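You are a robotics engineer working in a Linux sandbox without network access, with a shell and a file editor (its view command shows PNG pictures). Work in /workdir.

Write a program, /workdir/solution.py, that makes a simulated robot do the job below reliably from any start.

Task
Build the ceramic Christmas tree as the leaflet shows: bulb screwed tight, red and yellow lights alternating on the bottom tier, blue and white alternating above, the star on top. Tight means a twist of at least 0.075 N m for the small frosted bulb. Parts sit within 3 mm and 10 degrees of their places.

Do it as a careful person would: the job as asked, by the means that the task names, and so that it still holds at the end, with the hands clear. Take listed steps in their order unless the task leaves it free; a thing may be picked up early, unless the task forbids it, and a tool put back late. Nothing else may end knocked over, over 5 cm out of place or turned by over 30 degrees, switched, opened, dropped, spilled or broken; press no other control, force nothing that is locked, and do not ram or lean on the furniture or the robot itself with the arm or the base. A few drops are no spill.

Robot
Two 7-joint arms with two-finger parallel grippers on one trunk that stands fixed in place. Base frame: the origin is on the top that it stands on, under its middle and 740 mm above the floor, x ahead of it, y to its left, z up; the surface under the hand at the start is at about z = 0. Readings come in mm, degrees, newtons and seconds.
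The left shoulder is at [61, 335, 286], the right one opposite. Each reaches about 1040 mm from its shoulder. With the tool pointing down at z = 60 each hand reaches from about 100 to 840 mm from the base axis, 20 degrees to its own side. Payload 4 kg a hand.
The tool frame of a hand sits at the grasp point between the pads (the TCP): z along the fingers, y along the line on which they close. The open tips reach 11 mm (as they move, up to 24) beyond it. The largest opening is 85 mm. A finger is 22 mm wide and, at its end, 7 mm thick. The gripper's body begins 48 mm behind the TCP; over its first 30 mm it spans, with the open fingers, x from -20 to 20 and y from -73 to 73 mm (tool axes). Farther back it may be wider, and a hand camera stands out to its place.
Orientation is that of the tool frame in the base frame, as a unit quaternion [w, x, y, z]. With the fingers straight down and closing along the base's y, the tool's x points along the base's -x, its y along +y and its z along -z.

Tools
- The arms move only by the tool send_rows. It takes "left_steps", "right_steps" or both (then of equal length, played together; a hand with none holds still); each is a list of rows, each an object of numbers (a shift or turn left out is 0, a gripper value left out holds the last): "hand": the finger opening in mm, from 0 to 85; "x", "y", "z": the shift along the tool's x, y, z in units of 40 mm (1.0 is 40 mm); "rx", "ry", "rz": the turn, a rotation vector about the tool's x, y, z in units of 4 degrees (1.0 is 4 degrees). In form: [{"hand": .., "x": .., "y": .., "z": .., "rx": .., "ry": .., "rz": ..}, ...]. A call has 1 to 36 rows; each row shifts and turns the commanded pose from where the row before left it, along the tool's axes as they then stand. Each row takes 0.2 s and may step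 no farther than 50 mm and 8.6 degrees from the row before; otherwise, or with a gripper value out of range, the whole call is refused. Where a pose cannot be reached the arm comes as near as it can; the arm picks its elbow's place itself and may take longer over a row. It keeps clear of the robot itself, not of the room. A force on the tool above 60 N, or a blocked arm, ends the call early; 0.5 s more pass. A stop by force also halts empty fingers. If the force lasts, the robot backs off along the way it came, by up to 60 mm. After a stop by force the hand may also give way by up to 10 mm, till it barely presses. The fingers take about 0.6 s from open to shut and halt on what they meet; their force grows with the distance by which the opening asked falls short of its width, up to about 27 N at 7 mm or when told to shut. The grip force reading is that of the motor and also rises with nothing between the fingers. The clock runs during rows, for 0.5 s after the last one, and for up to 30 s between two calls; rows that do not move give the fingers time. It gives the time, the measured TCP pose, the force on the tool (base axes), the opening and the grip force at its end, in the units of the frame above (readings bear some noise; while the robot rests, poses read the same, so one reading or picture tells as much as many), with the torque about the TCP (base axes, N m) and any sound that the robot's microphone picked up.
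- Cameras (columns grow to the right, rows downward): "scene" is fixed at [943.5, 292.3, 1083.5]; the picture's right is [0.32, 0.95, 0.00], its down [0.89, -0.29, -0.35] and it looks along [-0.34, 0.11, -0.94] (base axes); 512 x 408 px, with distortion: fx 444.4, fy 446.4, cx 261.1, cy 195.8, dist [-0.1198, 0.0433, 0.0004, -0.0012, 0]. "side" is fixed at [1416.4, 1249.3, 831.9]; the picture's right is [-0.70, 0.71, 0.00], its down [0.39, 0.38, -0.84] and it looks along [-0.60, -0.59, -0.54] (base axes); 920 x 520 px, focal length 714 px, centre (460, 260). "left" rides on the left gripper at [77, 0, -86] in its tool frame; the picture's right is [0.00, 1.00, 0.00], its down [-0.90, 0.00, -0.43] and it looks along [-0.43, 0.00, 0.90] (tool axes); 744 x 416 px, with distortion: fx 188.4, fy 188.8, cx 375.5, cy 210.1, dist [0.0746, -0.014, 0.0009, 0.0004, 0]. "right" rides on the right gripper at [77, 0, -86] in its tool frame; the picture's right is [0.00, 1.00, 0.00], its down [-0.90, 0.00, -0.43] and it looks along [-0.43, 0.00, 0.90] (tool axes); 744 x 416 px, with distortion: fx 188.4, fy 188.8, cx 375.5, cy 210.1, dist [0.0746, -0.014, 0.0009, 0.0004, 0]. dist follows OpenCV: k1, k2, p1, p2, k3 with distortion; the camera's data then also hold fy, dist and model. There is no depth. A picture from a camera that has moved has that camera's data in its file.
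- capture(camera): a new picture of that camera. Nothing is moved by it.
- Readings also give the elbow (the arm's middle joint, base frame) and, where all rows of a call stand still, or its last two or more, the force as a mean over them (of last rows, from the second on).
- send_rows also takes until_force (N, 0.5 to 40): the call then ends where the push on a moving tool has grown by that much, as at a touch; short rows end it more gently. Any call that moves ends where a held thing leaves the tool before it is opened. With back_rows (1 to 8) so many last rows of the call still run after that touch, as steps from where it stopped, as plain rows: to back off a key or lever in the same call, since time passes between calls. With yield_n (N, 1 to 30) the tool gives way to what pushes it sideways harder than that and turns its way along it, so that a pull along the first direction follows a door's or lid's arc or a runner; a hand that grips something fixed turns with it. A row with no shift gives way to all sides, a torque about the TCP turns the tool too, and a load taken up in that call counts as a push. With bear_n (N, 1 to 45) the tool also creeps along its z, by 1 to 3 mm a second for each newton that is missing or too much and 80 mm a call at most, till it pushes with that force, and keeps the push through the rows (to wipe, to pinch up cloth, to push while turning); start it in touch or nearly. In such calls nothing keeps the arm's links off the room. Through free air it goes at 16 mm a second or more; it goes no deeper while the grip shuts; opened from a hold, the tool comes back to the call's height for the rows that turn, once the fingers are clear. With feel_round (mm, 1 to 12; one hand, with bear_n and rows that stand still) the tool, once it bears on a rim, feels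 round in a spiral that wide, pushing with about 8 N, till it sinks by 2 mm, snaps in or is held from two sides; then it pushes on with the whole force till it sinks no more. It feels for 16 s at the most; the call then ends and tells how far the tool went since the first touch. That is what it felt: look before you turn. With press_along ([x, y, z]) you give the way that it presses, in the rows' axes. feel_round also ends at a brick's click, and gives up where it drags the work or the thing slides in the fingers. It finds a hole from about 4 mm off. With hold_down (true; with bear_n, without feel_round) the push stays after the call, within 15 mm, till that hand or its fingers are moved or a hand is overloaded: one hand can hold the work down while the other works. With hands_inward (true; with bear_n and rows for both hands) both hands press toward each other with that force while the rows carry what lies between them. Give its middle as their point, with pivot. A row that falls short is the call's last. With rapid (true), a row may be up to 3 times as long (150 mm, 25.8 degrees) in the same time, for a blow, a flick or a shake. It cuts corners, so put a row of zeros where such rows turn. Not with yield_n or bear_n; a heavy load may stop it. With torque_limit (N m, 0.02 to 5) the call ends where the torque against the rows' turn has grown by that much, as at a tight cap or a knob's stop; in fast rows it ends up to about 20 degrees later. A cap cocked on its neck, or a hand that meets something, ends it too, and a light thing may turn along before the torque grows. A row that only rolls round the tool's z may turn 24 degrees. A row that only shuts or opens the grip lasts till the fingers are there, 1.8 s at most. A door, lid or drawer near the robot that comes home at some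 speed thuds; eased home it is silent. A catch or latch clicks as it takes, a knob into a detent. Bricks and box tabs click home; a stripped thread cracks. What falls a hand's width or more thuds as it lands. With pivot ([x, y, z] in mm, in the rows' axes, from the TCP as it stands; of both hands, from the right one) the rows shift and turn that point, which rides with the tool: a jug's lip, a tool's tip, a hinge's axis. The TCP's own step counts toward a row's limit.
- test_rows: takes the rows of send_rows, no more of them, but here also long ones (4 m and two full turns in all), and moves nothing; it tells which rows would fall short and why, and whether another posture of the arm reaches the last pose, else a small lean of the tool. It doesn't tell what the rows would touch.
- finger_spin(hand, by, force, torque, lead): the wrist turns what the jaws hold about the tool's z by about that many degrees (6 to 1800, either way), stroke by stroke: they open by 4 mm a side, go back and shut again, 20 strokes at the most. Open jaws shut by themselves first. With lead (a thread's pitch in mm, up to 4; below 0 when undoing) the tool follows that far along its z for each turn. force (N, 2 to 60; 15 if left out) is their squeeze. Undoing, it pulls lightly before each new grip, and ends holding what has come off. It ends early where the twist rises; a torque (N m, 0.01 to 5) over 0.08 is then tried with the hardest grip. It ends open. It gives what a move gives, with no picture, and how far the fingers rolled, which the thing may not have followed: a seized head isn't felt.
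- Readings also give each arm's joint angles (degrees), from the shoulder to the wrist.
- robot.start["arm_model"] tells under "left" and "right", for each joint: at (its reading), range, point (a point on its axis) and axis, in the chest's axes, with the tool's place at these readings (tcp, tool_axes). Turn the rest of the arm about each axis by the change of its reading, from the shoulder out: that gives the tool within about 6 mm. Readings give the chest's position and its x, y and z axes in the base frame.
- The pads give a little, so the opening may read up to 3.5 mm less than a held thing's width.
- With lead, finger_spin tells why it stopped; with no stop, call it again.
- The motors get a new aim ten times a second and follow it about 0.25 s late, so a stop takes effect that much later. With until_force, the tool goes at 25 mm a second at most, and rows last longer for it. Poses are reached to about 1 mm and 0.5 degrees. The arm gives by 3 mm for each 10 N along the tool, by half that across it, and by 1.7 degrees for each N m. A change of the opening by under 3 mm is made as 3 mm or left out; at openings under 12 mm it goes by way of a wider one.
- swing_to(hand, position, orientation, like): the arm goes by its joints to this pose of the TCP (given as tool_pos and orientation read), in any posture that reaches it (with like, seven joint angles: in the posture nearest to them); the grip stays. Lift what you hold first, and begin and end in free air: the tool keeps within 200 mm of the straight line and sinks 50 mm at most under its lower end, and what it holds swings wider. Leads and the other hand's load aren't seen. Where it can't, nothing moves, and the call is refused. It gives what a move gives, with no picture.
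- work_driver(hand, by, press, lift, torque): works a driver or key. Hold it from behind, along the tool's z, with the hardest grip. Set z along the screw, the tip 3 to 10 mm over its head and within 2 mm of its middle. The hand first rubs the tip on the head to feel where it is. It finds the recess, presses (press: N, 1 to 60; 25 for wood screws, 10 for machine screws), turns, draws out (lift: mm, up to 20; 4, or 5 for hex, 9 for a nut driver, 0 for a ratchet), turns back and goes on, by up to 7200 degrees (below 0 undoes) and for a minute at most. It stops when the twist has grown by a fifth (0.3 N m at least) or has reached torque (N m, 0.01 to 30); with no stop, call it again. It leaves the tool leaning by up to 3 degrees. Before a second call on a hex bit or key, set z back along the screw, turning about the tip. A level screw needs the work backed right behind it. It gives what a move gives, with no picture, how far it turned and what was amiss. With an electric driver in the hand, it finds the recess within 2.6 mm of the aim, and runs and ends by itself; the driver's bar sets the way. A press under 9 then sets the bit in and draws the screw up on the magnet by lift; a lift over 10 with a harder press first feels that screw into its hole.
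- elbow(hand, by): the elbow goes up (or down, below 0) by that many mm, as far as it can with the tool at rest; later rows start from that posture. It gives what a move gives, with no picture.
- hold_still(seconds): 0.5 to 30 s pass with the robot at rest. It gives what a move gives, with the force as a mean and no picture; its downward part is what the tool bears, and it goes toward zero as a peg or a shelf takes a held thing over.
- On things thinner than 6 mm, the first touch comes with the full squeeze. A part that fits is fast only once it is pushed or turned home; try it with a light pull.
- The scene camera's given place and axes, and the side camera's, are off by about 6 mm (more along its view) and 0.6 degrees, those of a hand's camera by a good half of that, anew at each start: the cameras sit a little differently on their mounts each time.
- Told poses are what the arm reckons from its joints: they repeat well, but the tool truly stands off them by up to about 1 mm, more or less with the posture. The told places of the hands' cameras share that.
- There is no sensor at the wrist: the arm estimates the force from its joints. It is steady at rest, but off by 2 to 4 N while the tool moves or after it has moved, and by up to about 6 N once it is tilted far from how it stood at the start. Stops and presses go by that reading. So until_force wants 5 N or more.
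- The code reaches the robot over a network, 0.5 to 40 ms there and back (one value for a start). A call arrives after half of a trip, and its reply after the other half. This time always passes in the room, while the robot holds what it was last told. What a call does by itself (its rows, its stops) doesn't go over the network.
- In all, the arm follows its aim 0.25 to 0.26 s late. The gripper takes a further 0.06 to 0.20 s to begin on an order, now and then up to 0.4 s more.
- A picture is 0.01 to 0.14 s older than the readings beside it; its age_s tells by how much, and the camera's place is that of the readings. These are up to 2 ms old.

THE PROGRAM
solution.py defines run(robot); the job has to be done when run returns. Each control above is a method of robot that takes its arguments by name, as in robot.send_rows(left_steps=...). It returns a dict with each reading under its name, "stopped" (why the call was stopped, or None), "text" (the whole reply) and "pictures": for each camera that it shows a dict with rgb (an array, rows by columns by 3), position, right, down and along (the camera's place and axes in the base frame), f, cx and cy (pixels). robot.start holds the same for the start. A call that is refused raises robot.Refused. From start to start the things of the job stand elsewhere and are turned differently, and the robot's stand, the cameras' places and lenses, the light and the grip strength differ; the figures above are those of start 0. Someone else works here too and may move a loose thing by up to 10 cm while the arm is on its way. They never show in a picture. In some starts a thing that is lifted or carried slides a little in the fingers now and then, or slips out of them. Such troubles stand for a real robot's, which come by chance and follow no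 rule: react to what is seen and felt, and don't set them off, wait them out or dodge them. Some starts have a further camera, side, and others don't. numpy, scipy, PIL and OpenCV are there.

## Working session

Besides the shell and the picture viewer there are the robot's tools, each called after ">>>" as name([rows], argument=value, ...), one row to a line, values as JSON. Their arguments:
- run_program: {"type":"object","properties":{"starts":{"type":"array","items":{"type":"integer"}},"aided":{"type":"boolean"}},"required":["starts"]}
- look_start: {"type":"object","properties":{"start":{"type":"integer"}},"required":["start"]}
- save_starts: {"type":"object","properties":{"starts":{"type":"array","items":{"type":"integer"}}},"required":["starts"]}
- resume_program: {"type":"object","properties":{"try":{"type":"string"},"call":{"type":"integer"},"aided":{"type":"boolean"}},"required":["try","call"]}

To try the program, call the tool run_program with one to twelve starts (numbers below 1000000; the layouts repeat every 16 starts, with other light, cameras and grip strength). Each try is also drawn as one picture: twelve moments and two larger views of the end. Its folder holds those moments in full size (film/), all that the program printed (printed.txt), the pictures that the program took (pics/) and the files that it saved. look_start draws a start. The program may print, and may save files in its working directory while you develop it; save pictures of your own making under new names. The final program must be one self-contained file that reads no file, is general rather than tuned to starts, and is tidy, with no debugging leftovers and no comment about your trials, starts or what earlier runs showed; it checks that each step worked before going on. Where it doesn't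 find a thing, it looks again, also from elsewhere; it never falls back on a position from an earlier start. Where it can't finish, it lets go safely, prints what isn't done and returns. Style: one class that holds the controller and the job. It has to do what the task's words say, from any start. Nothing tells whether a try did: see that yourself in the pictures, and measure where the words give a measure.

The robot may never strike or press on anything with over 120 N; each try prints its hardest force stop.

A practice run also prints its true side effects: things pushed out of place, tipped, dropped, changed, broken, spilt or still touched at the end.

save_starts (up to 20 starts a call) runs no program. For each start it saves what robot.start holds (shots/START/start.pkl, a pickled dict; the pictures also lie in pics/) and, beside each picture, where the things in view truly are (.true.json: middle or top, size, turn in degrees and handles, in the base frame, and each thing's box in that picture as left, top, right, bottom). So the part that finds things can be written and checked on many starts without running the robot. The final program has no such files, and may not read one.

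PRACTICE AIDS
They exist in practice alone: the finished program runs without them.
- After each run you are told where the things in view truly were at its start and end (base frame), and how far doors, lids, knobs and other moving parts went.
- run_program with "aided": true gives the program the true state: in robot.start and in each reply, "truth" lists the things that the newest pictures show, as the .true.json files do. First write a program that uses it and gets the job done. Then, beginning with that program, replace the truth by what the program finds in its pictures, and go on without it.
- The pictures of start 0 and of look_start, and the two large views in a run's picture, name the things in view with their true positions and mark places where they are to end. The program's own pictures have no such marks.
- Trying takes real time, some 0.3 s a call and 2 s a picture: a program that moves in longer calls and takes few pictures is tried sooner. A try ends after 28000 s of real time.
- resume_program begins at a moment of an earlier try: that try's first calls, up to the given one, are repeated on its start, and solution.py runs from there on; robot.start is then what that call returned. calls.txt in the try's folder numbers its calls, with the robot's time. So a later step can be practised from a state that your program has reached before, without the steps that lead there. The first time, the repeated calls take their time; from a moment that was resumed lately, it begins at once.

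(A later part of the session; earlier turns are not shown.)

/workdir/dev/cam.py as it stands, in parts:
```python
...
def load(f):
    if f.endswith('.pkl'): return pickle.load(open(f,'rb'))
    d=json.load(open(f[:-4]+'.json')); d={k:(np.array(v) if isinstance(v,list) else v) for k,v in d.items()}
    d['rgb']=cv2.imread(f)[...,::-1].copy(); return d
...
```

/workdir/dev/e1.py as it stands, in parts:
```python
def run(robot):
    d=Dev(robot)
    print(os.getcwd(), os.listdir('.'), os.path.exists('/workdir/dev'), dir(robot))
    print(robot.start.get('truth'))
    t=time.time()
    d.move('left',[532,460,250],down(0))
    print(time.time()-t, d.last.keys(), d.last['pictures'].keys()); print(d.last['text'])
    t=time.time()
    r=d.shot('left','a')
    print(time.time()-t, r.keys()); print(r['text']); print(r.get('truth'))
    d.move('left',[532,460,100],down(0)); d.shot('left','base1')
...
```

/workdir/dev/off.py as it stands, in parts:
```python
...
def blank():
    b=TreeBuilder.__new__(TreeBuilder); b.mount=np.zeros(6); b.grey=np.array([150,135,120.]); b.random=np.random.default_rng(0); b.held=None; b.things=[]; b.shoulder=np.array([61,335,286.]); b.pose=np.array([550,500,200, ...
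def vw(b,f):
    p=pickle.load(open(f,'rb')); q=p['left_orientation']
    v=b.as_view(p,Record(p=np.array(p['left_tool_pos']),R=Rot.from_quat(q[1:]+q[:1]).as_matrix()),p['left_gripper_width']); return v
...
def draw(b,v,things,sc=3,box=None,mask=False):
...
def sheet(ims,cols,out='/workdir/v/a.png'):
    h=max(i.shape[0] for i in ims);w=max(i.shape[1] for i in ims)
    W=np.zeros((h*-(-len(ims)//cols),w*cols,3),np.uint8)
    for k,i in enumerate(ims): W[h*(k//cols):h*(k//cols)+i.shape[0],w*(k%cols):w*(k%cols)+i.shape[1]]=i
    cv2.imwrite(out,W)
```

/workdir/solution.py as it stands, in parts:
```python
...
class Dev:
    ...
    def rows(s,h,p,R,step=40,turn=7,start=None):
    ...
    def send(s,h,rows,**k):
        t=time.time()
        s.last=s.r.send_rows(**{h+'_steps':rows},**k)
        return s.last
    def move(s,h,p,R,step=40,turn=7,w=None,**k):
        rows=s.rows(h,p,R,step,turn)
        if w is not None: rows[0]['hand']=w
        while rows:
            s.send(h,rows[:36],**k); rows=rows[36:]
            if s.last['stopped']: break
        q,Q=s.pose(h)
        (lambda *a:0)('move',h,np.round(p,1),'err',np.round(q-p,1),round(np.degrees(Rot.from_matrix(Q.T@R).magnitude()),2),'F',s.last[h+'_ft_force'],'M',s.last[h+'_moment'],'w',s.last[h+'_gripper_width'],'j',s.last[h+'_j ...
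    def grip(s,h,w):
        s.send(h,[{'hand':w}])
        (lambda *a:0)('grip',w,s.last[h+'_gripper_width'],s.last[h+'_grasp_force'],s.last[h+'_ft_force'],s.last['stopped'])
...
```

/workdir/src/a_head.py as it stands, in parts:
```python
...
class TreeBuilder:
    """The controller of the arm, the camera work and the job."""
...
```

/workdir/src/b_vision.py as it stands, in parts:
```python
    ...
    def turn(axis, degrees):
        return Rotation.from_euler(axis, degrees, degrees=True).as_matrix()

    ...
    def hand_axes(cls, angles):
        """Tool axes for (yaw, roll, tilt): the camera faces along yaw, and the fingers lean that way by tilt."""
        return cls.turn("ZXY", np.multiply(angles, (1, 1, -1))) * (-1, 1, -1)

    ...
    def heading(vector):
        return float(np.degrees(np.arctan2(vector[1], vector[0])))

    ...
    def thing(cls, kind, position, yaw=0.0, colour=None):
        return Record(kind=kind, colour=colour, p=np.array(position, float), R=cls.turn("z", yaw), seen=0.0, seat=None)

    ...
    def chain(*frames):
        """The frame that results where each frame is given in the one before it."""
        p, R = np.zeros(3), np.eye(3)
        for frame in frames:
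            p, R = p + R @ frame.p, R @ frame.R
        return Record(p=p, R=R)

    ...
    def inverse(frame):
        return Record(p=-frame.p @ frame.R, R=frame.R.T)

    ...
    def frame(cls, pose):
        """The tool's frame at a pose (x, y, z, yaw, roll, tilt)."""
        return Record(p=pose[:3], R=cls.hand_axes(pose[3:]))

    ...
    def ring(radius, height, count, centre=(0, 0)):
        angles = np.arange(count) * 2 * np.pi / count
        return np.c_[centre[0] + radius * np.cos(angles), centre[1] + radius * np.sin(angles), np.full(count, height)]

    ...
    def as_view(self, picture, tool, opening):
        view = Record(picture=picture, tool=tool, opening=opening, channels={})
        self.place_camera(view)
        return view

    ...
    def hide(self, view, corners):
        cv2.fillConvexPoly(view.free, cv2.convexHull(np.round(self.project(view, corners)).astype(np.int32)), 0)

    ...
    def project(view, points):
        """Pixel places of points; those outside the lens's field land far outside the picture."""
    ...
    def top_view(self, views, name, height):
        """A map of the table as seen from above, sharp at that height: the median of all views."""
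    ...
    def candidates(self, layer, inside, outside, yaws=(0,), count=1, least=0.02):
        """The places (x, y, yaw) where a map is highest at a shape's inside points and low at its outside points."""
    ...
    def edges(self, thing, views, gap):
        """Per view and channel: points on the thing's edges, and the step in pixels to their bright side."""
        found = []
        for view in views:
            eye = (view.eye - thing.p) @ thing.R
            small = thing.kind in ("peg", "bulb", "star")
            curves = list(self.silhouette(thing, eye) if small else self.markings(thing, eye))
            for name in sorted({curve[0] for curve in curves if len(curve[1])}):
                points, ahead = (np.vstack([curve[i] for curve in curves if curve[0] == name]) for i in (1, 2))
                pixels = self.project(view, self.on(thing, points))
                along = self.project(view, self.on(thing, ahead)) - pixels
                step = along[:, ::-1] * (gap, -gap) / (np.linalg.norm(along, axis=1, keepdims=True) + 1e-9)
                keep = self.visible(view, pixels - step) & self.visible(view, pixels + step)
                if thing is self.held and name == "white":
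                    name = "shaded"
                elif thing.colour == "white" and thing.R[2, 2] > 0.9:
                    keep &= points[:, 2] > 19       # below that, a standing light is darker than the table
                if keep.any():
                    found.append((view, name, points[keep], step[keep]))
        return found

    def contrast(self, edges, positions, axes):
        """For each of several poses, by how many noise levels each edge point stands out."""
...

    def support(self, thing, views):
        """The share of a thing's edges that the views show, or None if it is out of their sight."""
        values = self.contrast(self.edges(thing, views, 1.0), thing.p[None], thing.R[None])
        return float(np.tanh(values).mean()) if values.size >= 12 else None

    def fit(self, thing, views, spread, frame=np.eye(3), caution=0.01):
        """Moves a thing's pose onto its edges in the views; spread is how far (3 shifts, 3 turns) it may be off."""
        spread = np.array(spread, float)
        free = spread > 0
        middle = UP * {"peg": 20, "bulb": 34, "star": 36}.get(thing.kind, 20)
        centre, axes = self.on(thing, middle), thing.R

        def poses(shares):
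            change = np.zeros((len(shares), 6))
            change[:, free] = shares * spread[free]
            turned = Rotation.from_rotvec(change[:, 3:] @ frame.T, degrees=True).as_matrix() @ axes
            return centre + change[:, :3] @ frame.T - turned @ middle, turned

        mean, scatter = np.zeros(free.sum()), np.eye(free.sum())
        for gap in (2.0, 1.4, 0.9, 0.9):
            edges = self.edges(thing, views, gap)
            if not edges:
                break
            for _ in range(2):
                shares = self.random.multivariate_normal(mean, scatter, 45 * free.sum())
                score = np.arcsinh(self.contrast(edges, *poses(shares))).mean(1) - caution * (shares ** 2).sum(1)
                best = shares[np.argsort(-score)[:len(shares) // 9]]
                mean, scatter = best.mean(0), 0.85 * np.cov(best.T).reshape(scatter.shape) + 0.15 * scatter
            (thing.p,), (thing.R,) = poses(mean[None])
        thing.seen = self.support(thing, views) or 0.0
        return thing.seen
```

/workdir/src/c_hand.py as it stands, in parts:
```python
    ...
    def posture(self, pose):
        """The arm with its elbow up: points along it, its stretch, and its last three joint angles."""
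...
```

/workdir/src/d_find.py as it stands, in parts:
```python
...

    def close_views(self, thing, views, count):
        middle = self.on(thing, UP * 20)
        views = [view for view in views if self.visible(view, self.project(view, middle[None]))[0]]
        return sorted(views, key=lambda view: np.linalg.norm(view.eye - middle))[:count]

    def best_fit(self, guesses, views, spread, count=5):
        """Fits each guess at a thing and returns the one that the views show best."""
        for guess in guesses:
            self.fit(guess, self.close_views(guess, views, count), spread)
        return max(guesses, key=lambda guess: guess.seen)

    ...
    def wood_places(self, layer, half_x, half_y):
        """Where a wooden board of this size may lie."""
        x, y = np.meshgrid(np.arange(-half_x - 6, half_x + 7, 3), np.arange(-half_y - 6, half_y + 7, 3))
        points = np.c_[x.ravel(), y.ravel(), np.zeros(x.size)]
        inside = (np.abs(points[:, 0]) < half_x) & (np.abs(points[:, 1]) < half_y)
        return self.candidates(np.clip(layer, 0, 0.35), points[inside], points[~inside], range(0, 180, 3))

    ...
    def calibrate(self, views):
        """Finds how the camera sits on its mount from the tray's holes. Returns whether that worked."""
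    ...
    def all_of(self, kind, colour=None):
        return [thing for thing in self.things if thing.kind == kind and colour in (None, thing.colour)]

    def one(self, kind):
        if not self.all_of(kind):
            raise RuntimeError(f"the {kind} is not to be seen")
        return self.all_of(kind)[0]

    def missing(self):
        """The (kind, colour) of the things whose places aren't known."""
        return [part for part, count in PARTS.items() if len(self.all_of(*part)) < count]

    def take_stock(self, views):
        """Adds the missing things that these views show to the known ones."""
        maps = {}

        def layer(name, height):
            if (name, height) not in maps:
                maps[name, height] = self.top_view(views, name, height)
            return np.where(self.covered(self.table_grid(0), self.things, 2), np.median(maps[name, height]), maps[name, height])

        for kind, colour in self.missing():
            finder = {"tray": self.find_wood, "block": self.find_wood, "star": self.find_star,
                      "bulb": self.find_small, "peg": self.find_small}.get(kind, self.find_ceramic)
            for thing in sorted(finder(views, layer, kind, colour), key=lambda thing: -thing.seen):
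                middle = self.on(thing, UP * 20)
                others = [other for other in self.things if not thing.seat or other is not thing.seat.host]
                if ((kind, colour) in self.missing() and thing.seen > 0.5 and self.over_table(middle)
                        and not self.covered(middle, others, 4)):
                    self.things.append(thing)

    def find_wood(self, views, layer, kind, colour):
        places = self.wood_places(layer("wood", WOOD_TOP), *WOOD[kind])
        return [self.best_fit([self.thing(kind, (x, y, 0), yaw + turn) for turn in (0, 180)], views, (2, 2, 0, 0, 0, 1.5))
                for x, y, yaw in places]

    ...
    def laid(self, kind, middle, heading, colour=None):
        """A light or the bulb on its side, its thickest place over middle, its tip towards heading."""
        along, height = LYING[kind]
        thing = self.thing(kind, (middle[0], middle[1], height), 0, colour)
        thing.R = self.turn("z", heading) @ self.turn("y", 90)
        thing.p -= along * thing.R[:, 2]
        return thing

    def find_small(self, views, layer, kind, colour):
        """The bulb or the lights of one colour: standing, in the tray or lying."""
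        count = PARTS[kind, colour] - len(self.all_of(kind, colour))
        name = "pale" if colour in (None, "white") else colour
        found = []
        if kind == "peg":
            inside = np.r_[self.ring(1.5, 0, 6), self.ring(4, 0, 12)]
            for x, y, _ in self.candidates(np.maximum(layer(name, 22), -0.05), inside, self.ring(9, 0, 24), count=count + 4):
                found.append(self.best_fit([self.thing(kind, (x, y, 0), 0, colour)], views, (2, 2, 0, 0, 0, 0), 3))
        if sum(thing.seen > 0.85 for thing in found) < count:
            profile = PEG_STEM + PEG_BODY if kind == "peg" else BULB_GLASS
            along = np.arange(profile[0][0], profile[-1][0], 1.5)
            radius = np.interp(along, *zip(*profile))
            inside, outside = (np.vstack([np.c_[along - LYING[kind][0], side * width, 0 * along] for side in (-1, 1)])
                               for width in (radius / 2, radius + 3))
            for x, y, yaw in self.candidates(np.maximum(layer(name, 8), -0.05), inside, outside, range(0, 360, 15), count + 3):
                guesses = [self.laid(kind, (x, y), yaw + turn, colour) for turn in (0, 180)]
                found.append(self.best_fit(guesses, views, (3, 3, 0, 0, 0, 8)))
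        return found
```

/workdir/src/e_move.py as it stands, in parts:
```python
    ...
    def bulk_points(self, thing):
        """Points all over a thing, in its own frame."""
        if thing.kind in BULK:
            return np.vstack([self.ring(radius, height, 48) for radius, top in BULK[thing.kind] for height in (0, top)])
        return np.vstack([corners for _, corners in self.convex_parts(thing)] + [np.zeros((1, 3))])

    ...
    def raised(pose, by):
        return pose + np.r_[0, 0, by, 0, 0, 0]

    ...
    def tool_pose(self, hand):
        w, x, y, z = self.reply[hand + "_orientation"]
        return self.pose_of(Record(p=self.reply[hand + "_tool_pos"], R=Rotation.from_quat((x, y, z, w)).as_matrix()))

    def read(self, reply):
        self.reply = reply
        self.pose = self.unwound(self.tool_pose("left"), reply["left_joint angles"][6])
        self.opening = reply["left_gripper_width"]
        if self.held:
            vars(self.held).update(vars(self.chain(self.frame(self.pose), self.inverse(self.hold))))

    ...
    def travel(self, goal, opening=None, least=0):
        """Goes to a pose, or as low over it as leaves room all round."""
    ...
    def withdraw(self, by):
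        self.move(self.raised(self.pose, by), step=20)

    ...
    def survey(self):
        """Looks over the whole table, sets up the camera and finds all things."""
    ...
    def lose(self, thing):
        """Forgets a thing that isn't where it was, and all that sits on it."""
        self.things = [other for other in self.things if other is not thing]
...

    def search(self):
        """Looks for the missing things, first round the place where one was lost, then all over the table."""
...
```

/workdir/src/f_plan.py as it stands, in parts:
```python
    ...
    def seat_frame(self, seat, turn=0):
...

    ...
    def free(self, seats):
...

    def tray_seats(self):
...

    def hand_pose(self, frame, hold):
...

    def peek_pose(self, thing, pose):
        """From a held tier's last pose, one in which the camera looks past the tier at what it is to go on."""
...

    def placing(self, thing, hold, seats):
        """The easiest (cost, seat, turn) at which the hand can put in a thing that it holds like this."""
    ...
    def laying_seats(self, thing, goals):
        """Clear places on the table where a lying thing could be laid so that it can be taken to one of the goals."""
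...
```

```bash
cd /workdir && cat > dev/ed.py <<'E'
def sub(f,a,b):
    f='/workdir/src/'+f; s=open(f).read(); assert s.count(a)==1,(f,a,s.count(a)); open(f,'w').write(s.replace(a,b))
def between(f,a,b,new):
    f='/workdir/src/'+f; s=open(f).read(); assert s.count(a)==1,(f,a,s.count(a)); i=s.index(a); j=s.index(b,i+1) if b else len(s); open(f,'w').write(s[:i]+new+s[j:])
E
cat > /tmp/e.py <<'E'
import sys; sys.path.insert(0,'/workdir/dev')
from ed import *
between('b_vision.py','    def support(self','    def fit(self','''    def judge(self, thing, views):
        """Notes the share of a thing's edges that the views show, and how sharply; returns that share."""
        values = self.contrast(self.edges(thing, views, 1.0), thing.p[None], thing.R[None])
        thing.seen, thing.sharp = (np.tanh(values).mean(), np.arcsinh(values).mean()) if values.size >= 12 else (0.0, 0.0)
        return thing.seen

''')
sub('b_vision.py','''        thing.seen = self.support(thing, views) or 0.0
        return thing.seen''','''        return self.judge(thing, views)''')
sub('b_vision.py','colour=colour, p=np.array(position, float), R=cls.turn("z", yaw), seen=0.0, seat=None)','colour=colour, p=np.array(position, float), R=cls.turn("z", yaw), seat=None)')
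sub('d_find.py','return max(guesses, key=lambda guess: guess.seen)','return max(guesses, key=lambda guess: guess.sharp)')
sub('d_find.py','key=lambda thing: -thing.seen):','key=lambda thing: -thing.sharp):')
between('d_find.py','        if sum(thing.seen > 0.85','        return found','''        profile = PEG_STEM + PEG_BODY if kind == "peg" else BULB_GLASS
        along = np.arange(profile[0][0], profile[-1][0], 1.5)
        radius = np.interp(along, *zip(*profile))
        inside, outside = (np.vstack([np.c_[along - LYING[kind][0], side * width, 0 * along] for side in (-1, 1)])
                           for width in (radius / 2, radius + 3))
        for x, y, yaw in self.candidates(np.maximum(layer(name, 8), -0.05), inside, outside, range(0, 360, 15), count + 2):
            guesses = [self.laid(kind, (x, y), yaw + turn, colour) for turn in (0, 180)]
            found.append(self.best_fit(guesses, views, (3, 3, 0, 0, 0, 8)))
''')
sub('d_find.py','views, (2, 2, 0, 0, 0, 0), 3))','views, (2, 2, 0, 0, 0, 0)))')
sub('d_find.py','def best_fit(self, guesses, views, spread, count=5)','def best_fit(self, guesses, views, spread)')
sub('d_find.py','self.close_views(guess, views, count)','self.close_views(guess, views)')
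sub('d_find.py','def close_views(self, thing, views, count)','def close_views(self, thing, views, count=4)')
E
python3 /tmp/e.py; export OMP_NUM_THREADS=1; cat > /tmp/d.py <<'E'
import sys; sys.path.insert(0,'/workdir/dev')
from t2 import *
b=blank(); V=[vw(b,f) for f in sorted(glob.glob('data/3/x_s*.pkl'))]; b.calibrate(V)
L=b.top_view(V,'wood',22)
print(b.wood_places(L,40,108))
for i in range(4):
  for t in b.find_wood(V,lambda n,h:L,'tray',None): print(t.p,b.heading(t.R[:,0]),t.seen,t.sharp)
E
python3 /tmp/d.py; python3 dev/t2.py 11 14
```

```text
[(np.float64(639.5), np.float64(670.0), 0)]
[635.68 666.45   0.  ] 4.66922155629715 0.19675418453946342 0.2621738312748391
[635.8  666.72   0.  ] -175.22623736935432 0.19503423914002432 0.2598260932176978
[635.72 666.54   0.  ] 4.696123772838713 0.1959487520659023 0.26085453210072695
[639.76 679.19   0.  ] -0.154360015648437 0.999999999480236 3.266451575797141
11 True t [ 2.1 16.9] [] top 0.83 (-0.6,0.7,-2.9) | yL 0.96
14 True t [ 1.8 16.7] [] top 0.86 (-0.7,-0.3,-3.2) | bL 1.00 | wL 1.00
```

```bash
cd /workdir && cat > /tmp/e.py <<'E'
import sys; sys.path.insert(0,'/workdir/dev')
from ed import *
between('d_find.py','        places = self.wood_places(layer("wood"','    def find_star','''        return [self.best_fit([self.thing(kind, (x, y, 0) + self.turn("z", yaw)[:, 1] * shift, yaw + turn)
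                               for shift in (-10, -5, 0, 5, 10) for turn in (0, 180)], views, (2, 2, 0, 0, 0, 1.5))
                for x, y, yaw in self.wood_places(layer("wood", WOOD_TOP), *WOOD[kind])]

''')
E
python3 /tmp/e.py
cat > src/g_hand.py <<'E'

    # ------------------------------------------------------------------ taking and placing

    def refit(self, thing, view, spread):
        """Corrects a thing's pose, and that of all on it, from a view; gives it up as lost if it isn't there."""
        before = self.inverse(thing)
        if self.held:
            view = Record(**{**vars(view), "free": view.free.copy()})
            self.hide(view, self.on(self.held, self.bulk_points(self.held)))
        if self.fit(thing, [view], spread) < 0.4:
            self.lose(thing)
            raise RuntimeError(f"the {thing.kind} isn't where it was")
        self.carry_along(thing, self.chain(thing, before))

    def carry_along(self, host, change):
        for thing in self.things:
            if thing.seat and thing.seat.host is host:
                vars(thing).update(vars(self.chain(change, thing)))
                self.carry_along(thing, change)

    def refit_held(self, view):
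        """Finds how the held thing sits in the fingers now."""
        tier = self.held.kind in TIERS
        self.fit(self.held, [view], (1.5, 0.5, 1.5, 1, 2, 3) if tier else (0.7, 0.3, 1.5, 1, 3, 0), view.tool.R, 0.03)
        self.hold = self.chain(self.inverse(self.held), view.tool)

    def freedom(self, thing):
        """How far a thing that was seen before may be off, in its three shifts and three turns."""
        turned = thing.kind in ("base", "peg", "bulb") and thing.R[2, 2] > 0.5
        sway = 2 * (thing.seat is not None)
        return 2, 2, 1.0 * (thing.kind in BULK), sway, sway, 0 if turned else 4

    def reach(self, thing, plan):
        """Brings the open fingers round a thing, after a close look at it."""
        self.travel(self.raised(self.hand_pose(thing, plan.hold), 55), plan.opening)
        self.refit(thing, self.look(), self.freedom(thing))
        pose = self.hand_pose(thing, plan.hold)
        self.move(np.r_[pose[:2], self.pose[2], pose[3:]])
        if self.feel(pose, 5, 8) > 3 and self.feel(pose, 2, 8) > 3:
            self.lose(thing)
            raise RuntimeError(f"the fingers met something on their way to the {thing.kind}")

    def pick(self, thing, plan):
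        self.reach(thing, plan)
        self.grip(0)
        if abs(self.opening - GRIPS[thing.kind].width) > 3:
            self.lose(thing)
            raise RuntimeError(f"the fingers didn't close on the {thing.kind}")
        tool = self.frame(self.pose)
        across = tool.R[:, 1]
        thing.p = thing.p + across * (across @ (tool.p - self.on(thing, plan.along * UP)))
        self.held, self.hold, thing.seat = thing, self.chain(self.inverse(thing), tool), None
        self.move(self.raised(self.pose, 18), step=6)

    def over_seat(self, seat, turn, height, offset=(0, 0)):
        """The pose that holds the held thing at a height over its place in a seat."""
        return self.hand_pose(self.seat_frame(seat, turn), self.hold) + np.r_[offset, height, 0, 0, 0]

    def line_up(self, seat):
        view = self.look()
        self.refit_held(view)
        if seat.host:
            self.refit(seat.host, view, self.freedom(seat.host))

    def insert(self, seat, turn):
        """Lowers the held thing into a seat. Where it meets the rim, looks again and tries a little to the side."""
        force = 10 if self.held.kind in TIERS else 6
        for offset in [(0, 0), (0, 0), *self.ring(1.5, 0, 5)[:, :2], *self.ring(3, 0, 8)[:, :2]]:
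            self.feel(self.over_seat(seat, turn, seat.depth + 4, offset), 5, force)
            self.feel(self.over_seat(seat, turn, seat.spare - 3, offset), 1.5, force)
            if (self.held.p - self.seat_frame(seat).p)[2] < seat.spare + 2.5:
                return
            self.line_up(seat)
            self.move(self.raised(self.pose, 5), step=5)
        raise RuntimeError(f"the {self.held.kind} doesn't go into its place")

    def place(self, seats):
        thing = self.held
        _, seat, turn = self.placing(thing, self.hold, seats)
        if seat is None:
            raise RuntimeError(f"the {thing.kind} can't be brought to its place")
        if thing.kind in TIERS and seat.host:
            self.travel(self.peek_pose(thing, self.over_seat(seat, turn, 0)))
            self.line_up(seat)
            self.travel(self.over_seat(seat, turn, seat.depth + 12))
        else:
            self.travel(self.over_seat(seat, turn, seat.depth + (25 if thing.kind == "star" else 12)))
            self.line_up(seat)
        self.insert(seat, turn)
        self.held = None
        self.grip(GRIPS[thing.kind].width + 9)
        vars(thing).update(vars(self.seat_frame(seat, turn)), seat=seat if seat.host else None)
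        self.withdraw(45)
        self.refit(thing, self.look(), self.freedom(thing))
E
cat > src/h_job.py <<'E'

    # ------------------------------------------------------------------ the job

    def bring(self, things, goals):
        """Makes the next move that gets one of these things towards one of the goals. Returns whether it got there."""
        for detour in (None, "tray", "table"):
            for thing in things:
                lying = thing.R[2, 2] < 0.5
                seats = goals
                if detour == "tray":
                    seats = self.tray_seats() if thing.kind == "peg" and not thing.seat else []
                elif detour == "table":
                    seats = self.laying_seats(thing, goals + self.tray_seats() * (thing.kind == "peg")) if lying else []
                plan = seats and self.plan(thing, seats)
                if plan:
                    self.pick(thing, plan)
                    self.place(seats)
                    return detour is None
        raise RuntimeError(f"there is no grip on the {things[0].kind}" if things else "a part is not to be seen")

    def persist(self, step, *arguments):
        """Repeats a step, which returns whether it is done, and recovers from what goes wrong in it."""
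        troubles = 0
        for _ in range(30):
            try:
                if step(*arguments):
                    return
            except RuntimeError as trouble:
                print(f"Trouble: {trouble}.")
                troubles += 1
                if troubles > 7:
                    raise
                self.recover()
        raise RuntimeError("a step doesn't come to an end")

    def recover(self):
        if not self.held:
            self.grip(min(self.opening + 14, 85))
        self.withdraw(40)
        self.search()

    def loose_lights(self, colour=None):
        lights = [peg for peg in self.all_of("peg", colour) if not peg.seat or peg.seat.host.kind == "tray"]
        return sorted(lights, key=lambda peg: (peg.R[2, 2] > 0.5, peg.seat is not None, np.linalg.norm(peg.p - self.pose[:3])))

    def stack_seats(self, kind):
        host, height, depth, period = STACK[kind]
        return [self.seat(self.one(host), height * UP, depth, period)]

    def stack(self, kind):
        return self.bring([self.one(kind)], self.stack_seats(kind))

    def clear_base(self):
        """Parks in the tray a light that the large tier would cover or hem in."""
        close = [peg for peg in self.loose_lights() if not peg.seat
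                 and np.linalg.norm((self.on(peg, 20 * UP) - self.one("base").p)[:2]) < (112 if peg.R[2, 2] > 0.5 else 140)]
        if close:
            self.bring(close, self.tray_seats())
        return not close

    def screw_bulb(self):
        bulb = self.one("bulb")
        if not bulb.seat:
            self.stack("bulb")
            return False
        hold = Record(p=49 * UP, R=self.hand_axes((0, 0, 0)))
        holds = [self.chain(self.thing(None, (0, 0, 0), turn), hold) for turn in range(0, 360, 10)]
        vars(bulb).update(vars(self.seat_frame(bulb.seat)))
        hold = min(holds, key=lambda hold: abs(self.posture(self.hand_pose(bulb, hold))[2][2]))
        self.travel(self.raised(self.hand_pose(bulb, hold), 55), 36)
        self.refit(self.one("base"), self.look(), self.freedom(self.one("base")))
        pose = self.hand_pose(bulb, hold)
        self.move(np.r_[pose[:2], self.pose[2], pose[3:]])
        if self.feel(pose, 5, 8) > 3:
            raise RuntimeError("the fingers met something on their way to the bulb")
        for _ in range(3):
            self.read(self.robot.finger_spin(hand="left", by=1000, torque=TIGHT, lead=2.5, force=20))
            if "twist" in self.reply["text"].split("stopped")[-1]:
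                break
        sunk = pose[2] - self.pose[2]
        self.withdraw(45)
        bulb.p = bulb.p - sunk * UP
        return True

    def set_light(self, kind, colours):
        """Sets the next light into a tier, the two colours by turns. Returns whether the tier is full."""
        tier = self.one(kind)
        for first, colour in enumerate(colours):
            sockets = self.sockets(kind) * (1, 1, 0) + 10 * UP
            seats = self.free([self.seat(tier, socket, 11.5) for socket in sockets[first::2]])
            if seats:
                self.bring(self.loose_lights(colour), seats)
                return False
        return True

    def start(self):
        """Lifts both hands, parks the right one, and finds the things."""
        for hand in ("left", "right"):
            pose = self.tool_pose(hand)
            way = [pose, self.raised(pose, max(340 - pose[2], 1))] + [np.r_[400, -250, 340, 0, 0, 0]] * (hand == "right")
            self.send(self.rows(way, 40), hand)
        self.move(np.r_[540, 720, 340, -20, 0, 0])
        self.survey()

    def build(self):
        self.start()
        self.persist(self.screw_bulb)
        self.persist(self.clear_base)
        self.persist(self.stack, "large")
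        self.persist(self.set_light, "large", ("yellow", "red"))
        self.persist(self.stack, "medium")
        medium, large = self.one("medium"), self.one("large")
        medium.R = medium.R @ self.turn("z", -60 * round(self.heading(large.R.T @ medium.R[:, 0]) / 60))
        self.persist(self.set_light, "medium", ("white", "blue"))
        self.persist(self.stack, "top")
        self.persist(self.stack, "star")
        self.withdraw(40)
E
cat > src/z_run.py <<'E'


def run(robot):
    TreeBuilder(robot).build()
E
cat > dev/debug.py <<'E'


import pickle, time, traceback
np.set_printoptions(suppress=True, precision=1, linewidth=250)


class Debug(TreeBuilder):
    n = 0
    def log(self, *a):
        print(f"[{self.reply['t']:.0f}|{self.calls}]", *a)
    calls = 0
    def read(self, reply):
        self.calls += 1
        super().read(reply)
        if reply.get("stopped") and "as much as was asked" not in reply["stopped"]:
            self.log("STOP", reply["stopped"][:110], reply["left_ft_force"], self.pose)
        for line in reply["text"].split("\n"):
            if "sound" in line or "heard" in line or "micro" in line:
                self.log("SOUND", line)
    def look(self):
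        self.calls += 1
        r = self.robot.capture(camera="left")
        self.truth = r.get("truth") or []
        view = self.as_view(r["pictures"]["left"], self.frame(self.pose), self.opening)
        view.n = self.n
        ok, jpg = cv2.imencode(".png", view.picture["rgb"])
        pickle.dump(dict(picture={**view.picture, "rgb": jpg}, tool=view.tool, opening=self.opening, mount=self.mount, grey=self.grey,
                         things=self.things, held=self.held, hold=self.hold, truth=self.truth, pose=self.pose, call=self.calls), open(f"v{self.n:03d}.pkl", "wb"))
        self.n += 1
        return view
    def error(self, thing):
        mid = {"peg": 18, "base": 23, "large": 30.5, "medium": 29, "top": 31}.get(thing.kind)
        name = thing.colour + " peg" if thing.colour else thing.kind
        T = [t for t in self.truth if name in t["name"]]
        if not T or mid is None:
            return ""
        c = self.on(thing, mid * UP)
        t = min(T, key=lambda t: np.linalg.norm(c - t["centre"]))
        return f"err {c - t['centre']} truetilt {t['tilt']}"
    def name(self, t):
        return (t.colour or "") + t.kind
    def refit(self, thing, view, spread):
        p, R = thing.p, thing.R
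        try:
            super().refit(thing, view, spread)
        finally:
            self.log(f"  v{view.n} refit", self.name(thing), f"seen {thing.seen:.2f}/{thing.sharp:.1f} d", thing.p - p, Rotation.from_matrix(thing.R @ R.T).as_rotvec(degrees=True), self.error(thing))
    def refit_held(self, view):
        t = self.held; p, R = t.p, t.R
        super().refit_held(view)
        self.log(f"  v{view.n} held", self.name(t), f"seen {t.seen:.2f}/{t.sharp:.1f} d", (t.p - p) @ view.tool.R, Rotation.from_matrix(t.R @ R.T).as_rotvec(degrees=True) @ view.tool.R, self.error(t), "w", self.opening)
    def pick(self, thing, plan):
        self.log("PICK", self.name(thing), thing.p, "lying" * int(thing.R[2, 2] < .5), "pose", self.hand_pose(thing, plan.hold).round(), f"cost {plan.cost:.1f} open", plan.opening)
        super().pick(thing, plan)
    def insert(self, seat, turn):
        self.log("  insert", seat.host and seat.host.kind, self.over_seat(seat, turn, 0).round(), "j", np.round(self.reply["left_joint angles"]))
        self.into = seat
        try:
            super().insert(seat, turn)
        finally:
            self.into = None
    into = None
    def feel(self, pose, step, force):
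        short = super().feel(pose, step, force)
        if self.into and step < 2:
            self.log("    poke at", self.held.p - self.seat_frame(self.into).p, bool(self.reply["stopped"]))
        elif short > 1.5 or self.reply["stopped"]:
            self.log("    feel short", (self.pose - pose)[:3], self.reply["left_ft_force"], bool(self.reply["stopped"]))
        return short
    def take_stock(self, views):
        before = list(self.things); t0 = time.process_time()
        super().take_stock(views)
        new = [t for t in self.things if not any(t is b for b in before)]
        self.log("STOCK", len(views), "missing", self.missing(), f"cpu {time.process_time() - t0:.0f}",
                 [f"{self.name(t)} {t.p} {t.seen:.2f}" for t in new if len(new) < 5 or t.seen < .85])


class Spy:
    def __init__(self, robot):
        self.r = robot
    def __getattr__(self, name):
        return getattr(self.r, name)
    def finger_spin(self, **k):
        r = self.r.finger_spin(**k)
        print("SPIN", k, r["text"].split("\n")[-3:], r["left_tool_pos"], r["stopped"])
        return r


def run(robot):
    b = Debug(Spy(robot))
    try:
        b.build()
    except Exception:
        print(traceback.format_exc()[-900:])
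    b.log("END cpu", round(time.process_time()))
E
cat > dev/mk.sh <<'E'
#!/bin/bash
cd /workdir
if [ "$1" = final ]; then cat src/*.py > solution.py; else cat src/[a-y]_*.py dev/debug.py > solution.py; fi
python3 -m py_compile solution.py && wc -l solution.py
E
chmod +x dev/mk.sh; dev/mk.sh
cat > dev/t8.py <<'E'
from off import *
for s in map(int,sys.argv[1:]):
    b=blank(); b.mount,b.grey,F=pickle.load(open(f'data/found{s}.pkl','rb')); b.things=F
    out=[]; t0=time.time()
    def go(things,goals,tag):
        for detour in (None,'tray','table'):
            for t in things:
                lying=t.R[2,2]<.5; seats=goals
                if detour=='tray': seats=b.tray_seats() if t.kind=='peg' and not t.seat else []
                elif detour=='table': seats=b.laying_seats(t,goals+b.tray_seats()*(t.kind=='peg')) if lying else []
                plan=seats and b.plan(t,seats)
                if plan:
                    c,seat,turn=b.placing(t,plan.hold,seats); pose=b.hand_pose(t,plan.hold)
                    if plan.cost>2.5 or detour or lying or tag: out.append(f"{tag}{(t.colour or t.kind)}{'L'*int(lying)}>{detour or ''} t{pose[5]:.0f} o{plan.opening} c{plan.cost:.1f}/{c:.1f}")
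                    vars(t).update(vars(b.seat_frame(seat,turn)),seat=seat if seat.host else None)
                    return detour is None
        raise RuntimeError('no grip '+str([(t.kind,t.colour,t.p) for t in things]))
    try:
        while not go([b.one('bulb')],b.stack_seats('bulb'),''): pass
        b.bring=lambda t,g: go(t,g,'clear:')
        while not b.clear_base(): pass
        b.bring=lambda t,g: go(t,g,'')
        b.stack('large')
        while not b.set_light('large',('yellow','red')): pass
        b.stack('medium')
        while not b.set_light('medium',('white','blue')): pass
        b.stack('top'); b.stack('star')
    except RuntimeError as e: out.append(str(e))
    print(s,f'{time.time()-t0:.0f}s',' | '.join(out),flush=True)
E
export OMP_NUM_THREADS=1; (python3 dev/t2.py 0 1 2 3 4 5 6 7 > /tmp/a.txt 2>&1 & python3 dev/t2.py 8 9 10 11 12 13 14 15 > /tmp/b.txt 2>&1; wait); cat /tmp/a.txt /tmp/b.txt;  (python3 dev/t8.py 0 1 2 3 4 5 6 7 > /tmp/a.txt 2>&1 & python3 dev/t8.py 8 9 10 11 12 13 14 15 > /tmp/b.txt 2>&1; wait); cat /tmp/a.txt /tmp/b.txt
```

```text
1238 solution.py
0 True t [ 2.4 20.5] [] lar 0.99 (-0.7,-2.3,-0.5)
1 True t [ 1.8 19.6] [('top', None)] 
2 True t [ 1.9 18.7] [] 
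3 True t [ 1.7 19.7] [] rL 1.00
4 True t [ 2.2 19.5] [('top', None)] 
5 True t [ 1.5 15.8] [] top 0.76 (-0.4,-0.4,-3.4)
6 True t [ 2.1 18.2] [] 
7 True t [ 1.5 14.7] [] rL 1.00
8 True t [ 2.6 20. ] [] 
9 True t [ 2.3 20.4] [] 
10 True t [ 1.7 18. ] [] top 0.87 (-1.2,0.7,-2.5)
11 True t [ 1.9 19.5] [] yL 0.96
12 True t [ 1.7 18.1] [] med 0.63 (-0.0,0.7,-29.3)
13 True t [ 1.7 20.3] [] wL 0.99
14 True t [ 2.2 17.1] [('top', None)] bL 1.00 | wL 1.00
15 True t [ 2.  16.9] [('top', None)] 
Still running in the background as job /tmp/bash_jobs.1000/46070bd87020 (pid 3040).
```

```bash
cat /tmp/a.txt /tmp/b.txt; kill -- -$(cat /tmp/bash_jobs.1000/46070bd87020/pid); cd /workdir; export OMP_NUM_THREADS=1; timeout 200 python3 -m cProfile -s cumtime dev/t8.py 0 | head -30 | cut -c1-200
```

```text
0 16s bulbL> t25 o36 c3.2/0.9 | clear:blue> t-0 o24 c0.0/0.0 | yellow> t-24 o24 c4.0/2.8 | white> t-14 o24 c6.0/2.7 | white> t14 o24 c3.2/2.4 | blue> t-14 o24 c2.8/2.4 | blue> t-32 o24 c5.9/3.7 | blue> t-0 o24 c3.4/3.0
1 22s bulbL>table t-0 o36 c2.0/0.9 | bulbL> t25 o36 c3.3/0.7 | clear:yellow> t-0 o24 c0.0/0.0 | clear:red> t-0 o24 c0.5/0.5 | yellow> t14 o24 c3.0/2.2 | red> t-0 o24 c2.5/1.6 | white> t-14 o24 c2.9/2.2 | white> t14 o24 c3.0/2.2 | white> t-14 o24 c4.5/2.5 | blue> t-14 o24 c2.6/2.2 | blue> t-32 o24 c6.0/3.9 | no grip [('peg', 'blue', array([687.14, 588.07,   0.  ]))]
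2 25s bulbL>table t-0 o36 c1.3/0.5 | bulbL> t-25 o36 c3.0/1.0 | white> t-14 o24 c2.6/2.2 | white> t-14 o24 c2.9/2.5 | white> t-14 o24 c4.5/2.8 | blue> t-14 o24 c3.1/2.2 | blue> t-14 o24 c2.9/2.5 | blue> t24 o24 c9.3/2.6
3 0s no grip [('bulb', None, array([553.85, 550.78,  11.  ]))]
4 25s bulbL>table t-0 o36 c2.1/0.7 | bulbL> t-25 o36 c3.0/0.7 | clear:white> t-0 o24 c0.2/0.0 | clear:yellow> t-0 o24 c0.0/0.0 | clear:yellow> t-0 o24 c0.2/0.2 | red> t-14 o24 c2.6/2.2 | red> t-24 o24 c4.8/2.9 | white> t-14 o24 c2.9/2.2 | white> t-14 o24 c2.9/2.5 | white> t-0 o24 c3.6/3.2 | blue> t14 o24 c3.5/2.2 | blue> t-14 o24 c2.6/2.2 | blue> t-32 o24 c6.0/3.9 | the top is not to be seen
5 21s bulbL> t-50 o36 c0.5/0.2 | clear:red> t-0 o24 c0.3/0.3 | red> t-0 o24 c11.2/0.5 | white> t-14 o24 c2.9/2.2 | white> t-14 o24 c3.2/2.8 | white> t14 o24 c3.3/2.5 | blue> t-14 o24 c2.7/2.3 | blue> t14 o24 c3.0/2.2 | blue> t-24 o24 c5.4/2.9
6 19s bulbL>table t-0 o36 c1.6/0.2 | bulbL> t-25 o36 c2.4/0.5 | clear:white> t-0 o24 c0.0/0.0 | clear:yellow> t-0 o24 c0.2/0.2 | yellow> t-24 o24 c4.4/3.1 | white> t-14 o24 c2.9/2.2 | white> t-24 o24 c4.5/3.2 | white> t-0 o24 c3.8/3.4 | blue> t-14 o24 c2.9/2.3 | blue> t-14 o24 c2.9/2.5 | blue> t32 o24 c7.7/3.6
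7 44s bulbL>table t-0 o36 c3.4/0.0 | bulbL> t25 o36 c3.2/1.2 | red> t-14 o24 c3.1/2.7 | redL>table t-0 o24 c3.8/0.5 | redL> t-58 o24 c3.9/3.1 | white> t14 o24 c3.2/2.4 | white> t14 o24 c3.2/2.4 | blue> t-14 o24 c2.9/2.4 | blue> t-14 o24 c3.1/2.4 | blue> t24 o24 c6.1/2.5
8 26s bulbL>table t-0 o36 c1.7/0.5 | bulbL> t-25 o36 c2.5/0.5 | clear:white> t-0 o24 c0.3/0.0 | yellow> t-14 o24 c2.9/2.5 | red> t-24 o24 c4.1/2.9 | white> t-14 o24 c3.0/2.2 | white> t-24 o24 c4.5/2.9 | white> t-0 o24 c3.6/3.2 | blue> t-14 o24 c2.9/2.2 | blue> t-14 o24 c3.1/2.5 | blue> t24 o24 c4.7/2.6
9 22s bulbL> t25 o36 c3.1/0.5 | clear:yellow> t-0 o24 c0.0/0.0 | clear:white> t-14 o24 c0.6/0.2 | yellow> t-14 o24 c3.3/2.2 | yellow> t-14 o24 c3.5/2.6 | red> t-24 o24 c4.1/2.8 | white> t-14 o24 c3.0/2.2 | white> t14 o24 c3.1/2.3 | white> t-0 o24 c3.8/3.4 | blue> t-14 o24 c3.2/2.3 | blue> t-14 o24 c2.9/2.5 | blue> t14 o24 c7.3/2.6
10 17s bulbL> t25 o36 c5.1/0.7 | clear:yellow> t-0 o24 c0.2/0.0 | yellow> t-14 o24 c4.1/2.6 | red> t-14 o24 c2.7/2.3 | white> t14 o24 c3.1/2.3 | white> t-14 o24 c3.0/2.2 | white> t-14 o24 c3.2/2.6 | blue> t-14 o24 c2.9/2.3 | blue> t-24 o24 c4.1/2.9 | blue> t24 o24 c4.6/2.6
11 153s bulbL> t25 o36 c5.3/1.1 | clear:white> t-0 o24 c0.0/0.0 | clear:yellow> t14 o24 c1.2/0.3 | yellowL>table t-0 o24 c1.5/0.2 | yellowL> t-58 o24 c3.5/2.8 | red> t-14 o24 c3.7/3.1 | white> t-14 o24 c2.6/2.2 | white> t-14 o24 c3.2/2.8 | white> t-0 o24 c3.8/3.4 | blue> t-14 o24 c3.0/2.3 | blue> t-14 o24 c2.9/2.5 | blue> t32 o24 c6.7/3.5
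12 17s bulbL> t-25 o36 c2.7/0.5 | yellow> t-0 o24 c4.2/0.6 | yellow> t-0 o24 c3.4/1.5 | red> t-32 o24 c5.4/3.4 | white> t-14 o24 c2.8/2.1 | white> t-14 o24 c3.1/2.7 | white> t14 o24 c3.6/2.4 | blue> t14 o24 c2.9/2.1 | blue> t-14 o24 c3.2/2.4 | blue> t-24 o24 c4.1/2.8
13 67s bulbL> t25 o29 c4.4/1.0 | clear:red> t-0 o24 c0.0/0.0 | red> t-14 o24 c2.9/2.2 | white> t14 o24 c3.0/2.2 | white> t-14 o24 c2.6/2.2 | whiteL>table t-0 o24 c3.6/0.5 | whiteL> t-58 o24 c3.5/2.6 | blue> t-14 o24 c2.6/2.2 | blue> t-14 o24 c3.2/2.5 | blue> t32 o24 c7.0/3.6
0 25s bulbL> t25 o36 c3.2/0.9 | clear:blue> t-0 o24 c0.0/0.0 | yellow> t-24 o24 c4.0/2.8 | white> t-14 o24 c6.0/2.7 | white> t14 o24 c3.2/2.4 | blue> t-14 o24 c2.8/2.4 | blue> t-32 o24 c5.9/3.7 | blue
         9662433 function calls (9646227 primitive calls) in 26.421 seconds

   Ordered by: cumulative time

   ncalls  tottime  percall  cumtime  percall filename:lineno(function)
    511/1    0.040    0.000   26.423   26.423 {built-in method builtins.exec}
        1    0.000    0.000   26.423   26.423 t8.py:1(<module>)
       18    0.002    0.000   25.455    1.414 t8.py:5(go)
       16    0.000    0.000   23.392    1.462 t8.py:22(<lambda>)
     5184    1.635    0.000   22.736    0.004 <string>:693(cost)
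       14    0.001    0.000   22.236    1.588 <string>:1111(set_light)
       18    0.061    0.003   20.165    1.120 <string>:896(plan)
       67    0.269    0.004   18.392    0.275 <string>:881(placing)
     3642    0.313    0.000   14.417    0.004 <string>:667(hand_gaps)
    10926   10.656    0.001   10.688    0.001 <string>:486(gaps)
    15397    0.980    0.000    8.654    0.001 <string>:446(posture)
    10368    0.067    0.000    5.309    0.001 <string>:685(strain)
    76985    1.392    0.000    4.586    0.000 numeric.py:1556(cross)
   230955    0.754    0.000    2.875    0.000 numeric.py:1482(moveaxis)
       71    0.006    0.000    2.304    0.032 __init__.py:1(<module>)
    30794    0.295    0.000    1.968    0.000 <string>:459(between)
   461910    1.129    0.000    1.759    0.000 numeric.py:1420(normalize_axis_tuple)
     5178    0.020    0.000    1.747    0.000 <string>:873(hand_pose)
     5178    0.537    0.000    1.613    0.000 <string>:141(pose_of)
        2    0.000    0.000    1.558    0.779 <string>:1079(clear_base)
        1    0.000    0.000    1.557    1.557 t8.py:20(<lambda>)
    37430    0.978    0.000    1.216    0.000 _index_tricks_impl.py:344(__getitem__)
    24870    0.942    0.000    1.173    0.000 <string>:103(turn)
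        4    0.000    0.000    1.167    0.292 <string>:1076(stack)
```

```bash
cd /workdir; export OMP_NUM_THREADS=1; cat > dev/t9.py <<'E'
from off import *
ims=[]
for a in sys.argv[1:]:
    s,x,y=map(int,a.split(','))
    b=blank(); b.mount,b.grey,F=pickle.load(open(f'data/found{s}.pkl','rb'))
    V=[vw(b,f) for f in sorted(glob.glob(f'data/{s}/x_s*.pkl'))]
    t=b.thing('peg',(x,y,0)); v=b.close_views(t,V)[0]
    u,w=b.project(v,t.p).round().astype(int); ims.append(draw(b,v,[],4,(u-60,max(w-60,0),u+60,w+60)))
    print([(f.kind,f.colour,f.p.round(1),round(b.heading(f.R[:,0 if f.R[2,2]>.5 else 2]))) for f in F if np.linalg.norm(f.p-t.p)<130])
sheet(ims,3)
E
python3 dev/t9.py 1,687,588 3,553,560 5,560,560
```

```text
[('tray', None, array([639.8, 679.9,   0. ]), 180), ('peg', 'blue', array([687.1, 588.1,   0. ]), 0), ('peg', 'white', array([677., 549.,   0.]), 0), ('peg', 'white', array([692.8, 657.8,   0. ]), 0)]
[('block', None, array([495.3, 606.9,   0. ]), -2), ('star', None, array([496.1, 638.5,  10. ]), 88), ('bulb', None, array([553.8, 550.8,  11. ]), 109), ('peg', 'yellow', array([666.6, 536.6,   0. ]), 0), ('peg', 'blue', array([590.6, 632.1,   0. ]), 0), ('peg', 'white', array([586.5, 592.6,   0. ]), 0)]
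[('block', None, array([542.2, 687.2,   0. ]), 3), ('base', None, array([559.4, 480.3,   0. ]), 0), ('peg', 'white', array([452.6, 538.8,   0. ]), 0)]
```

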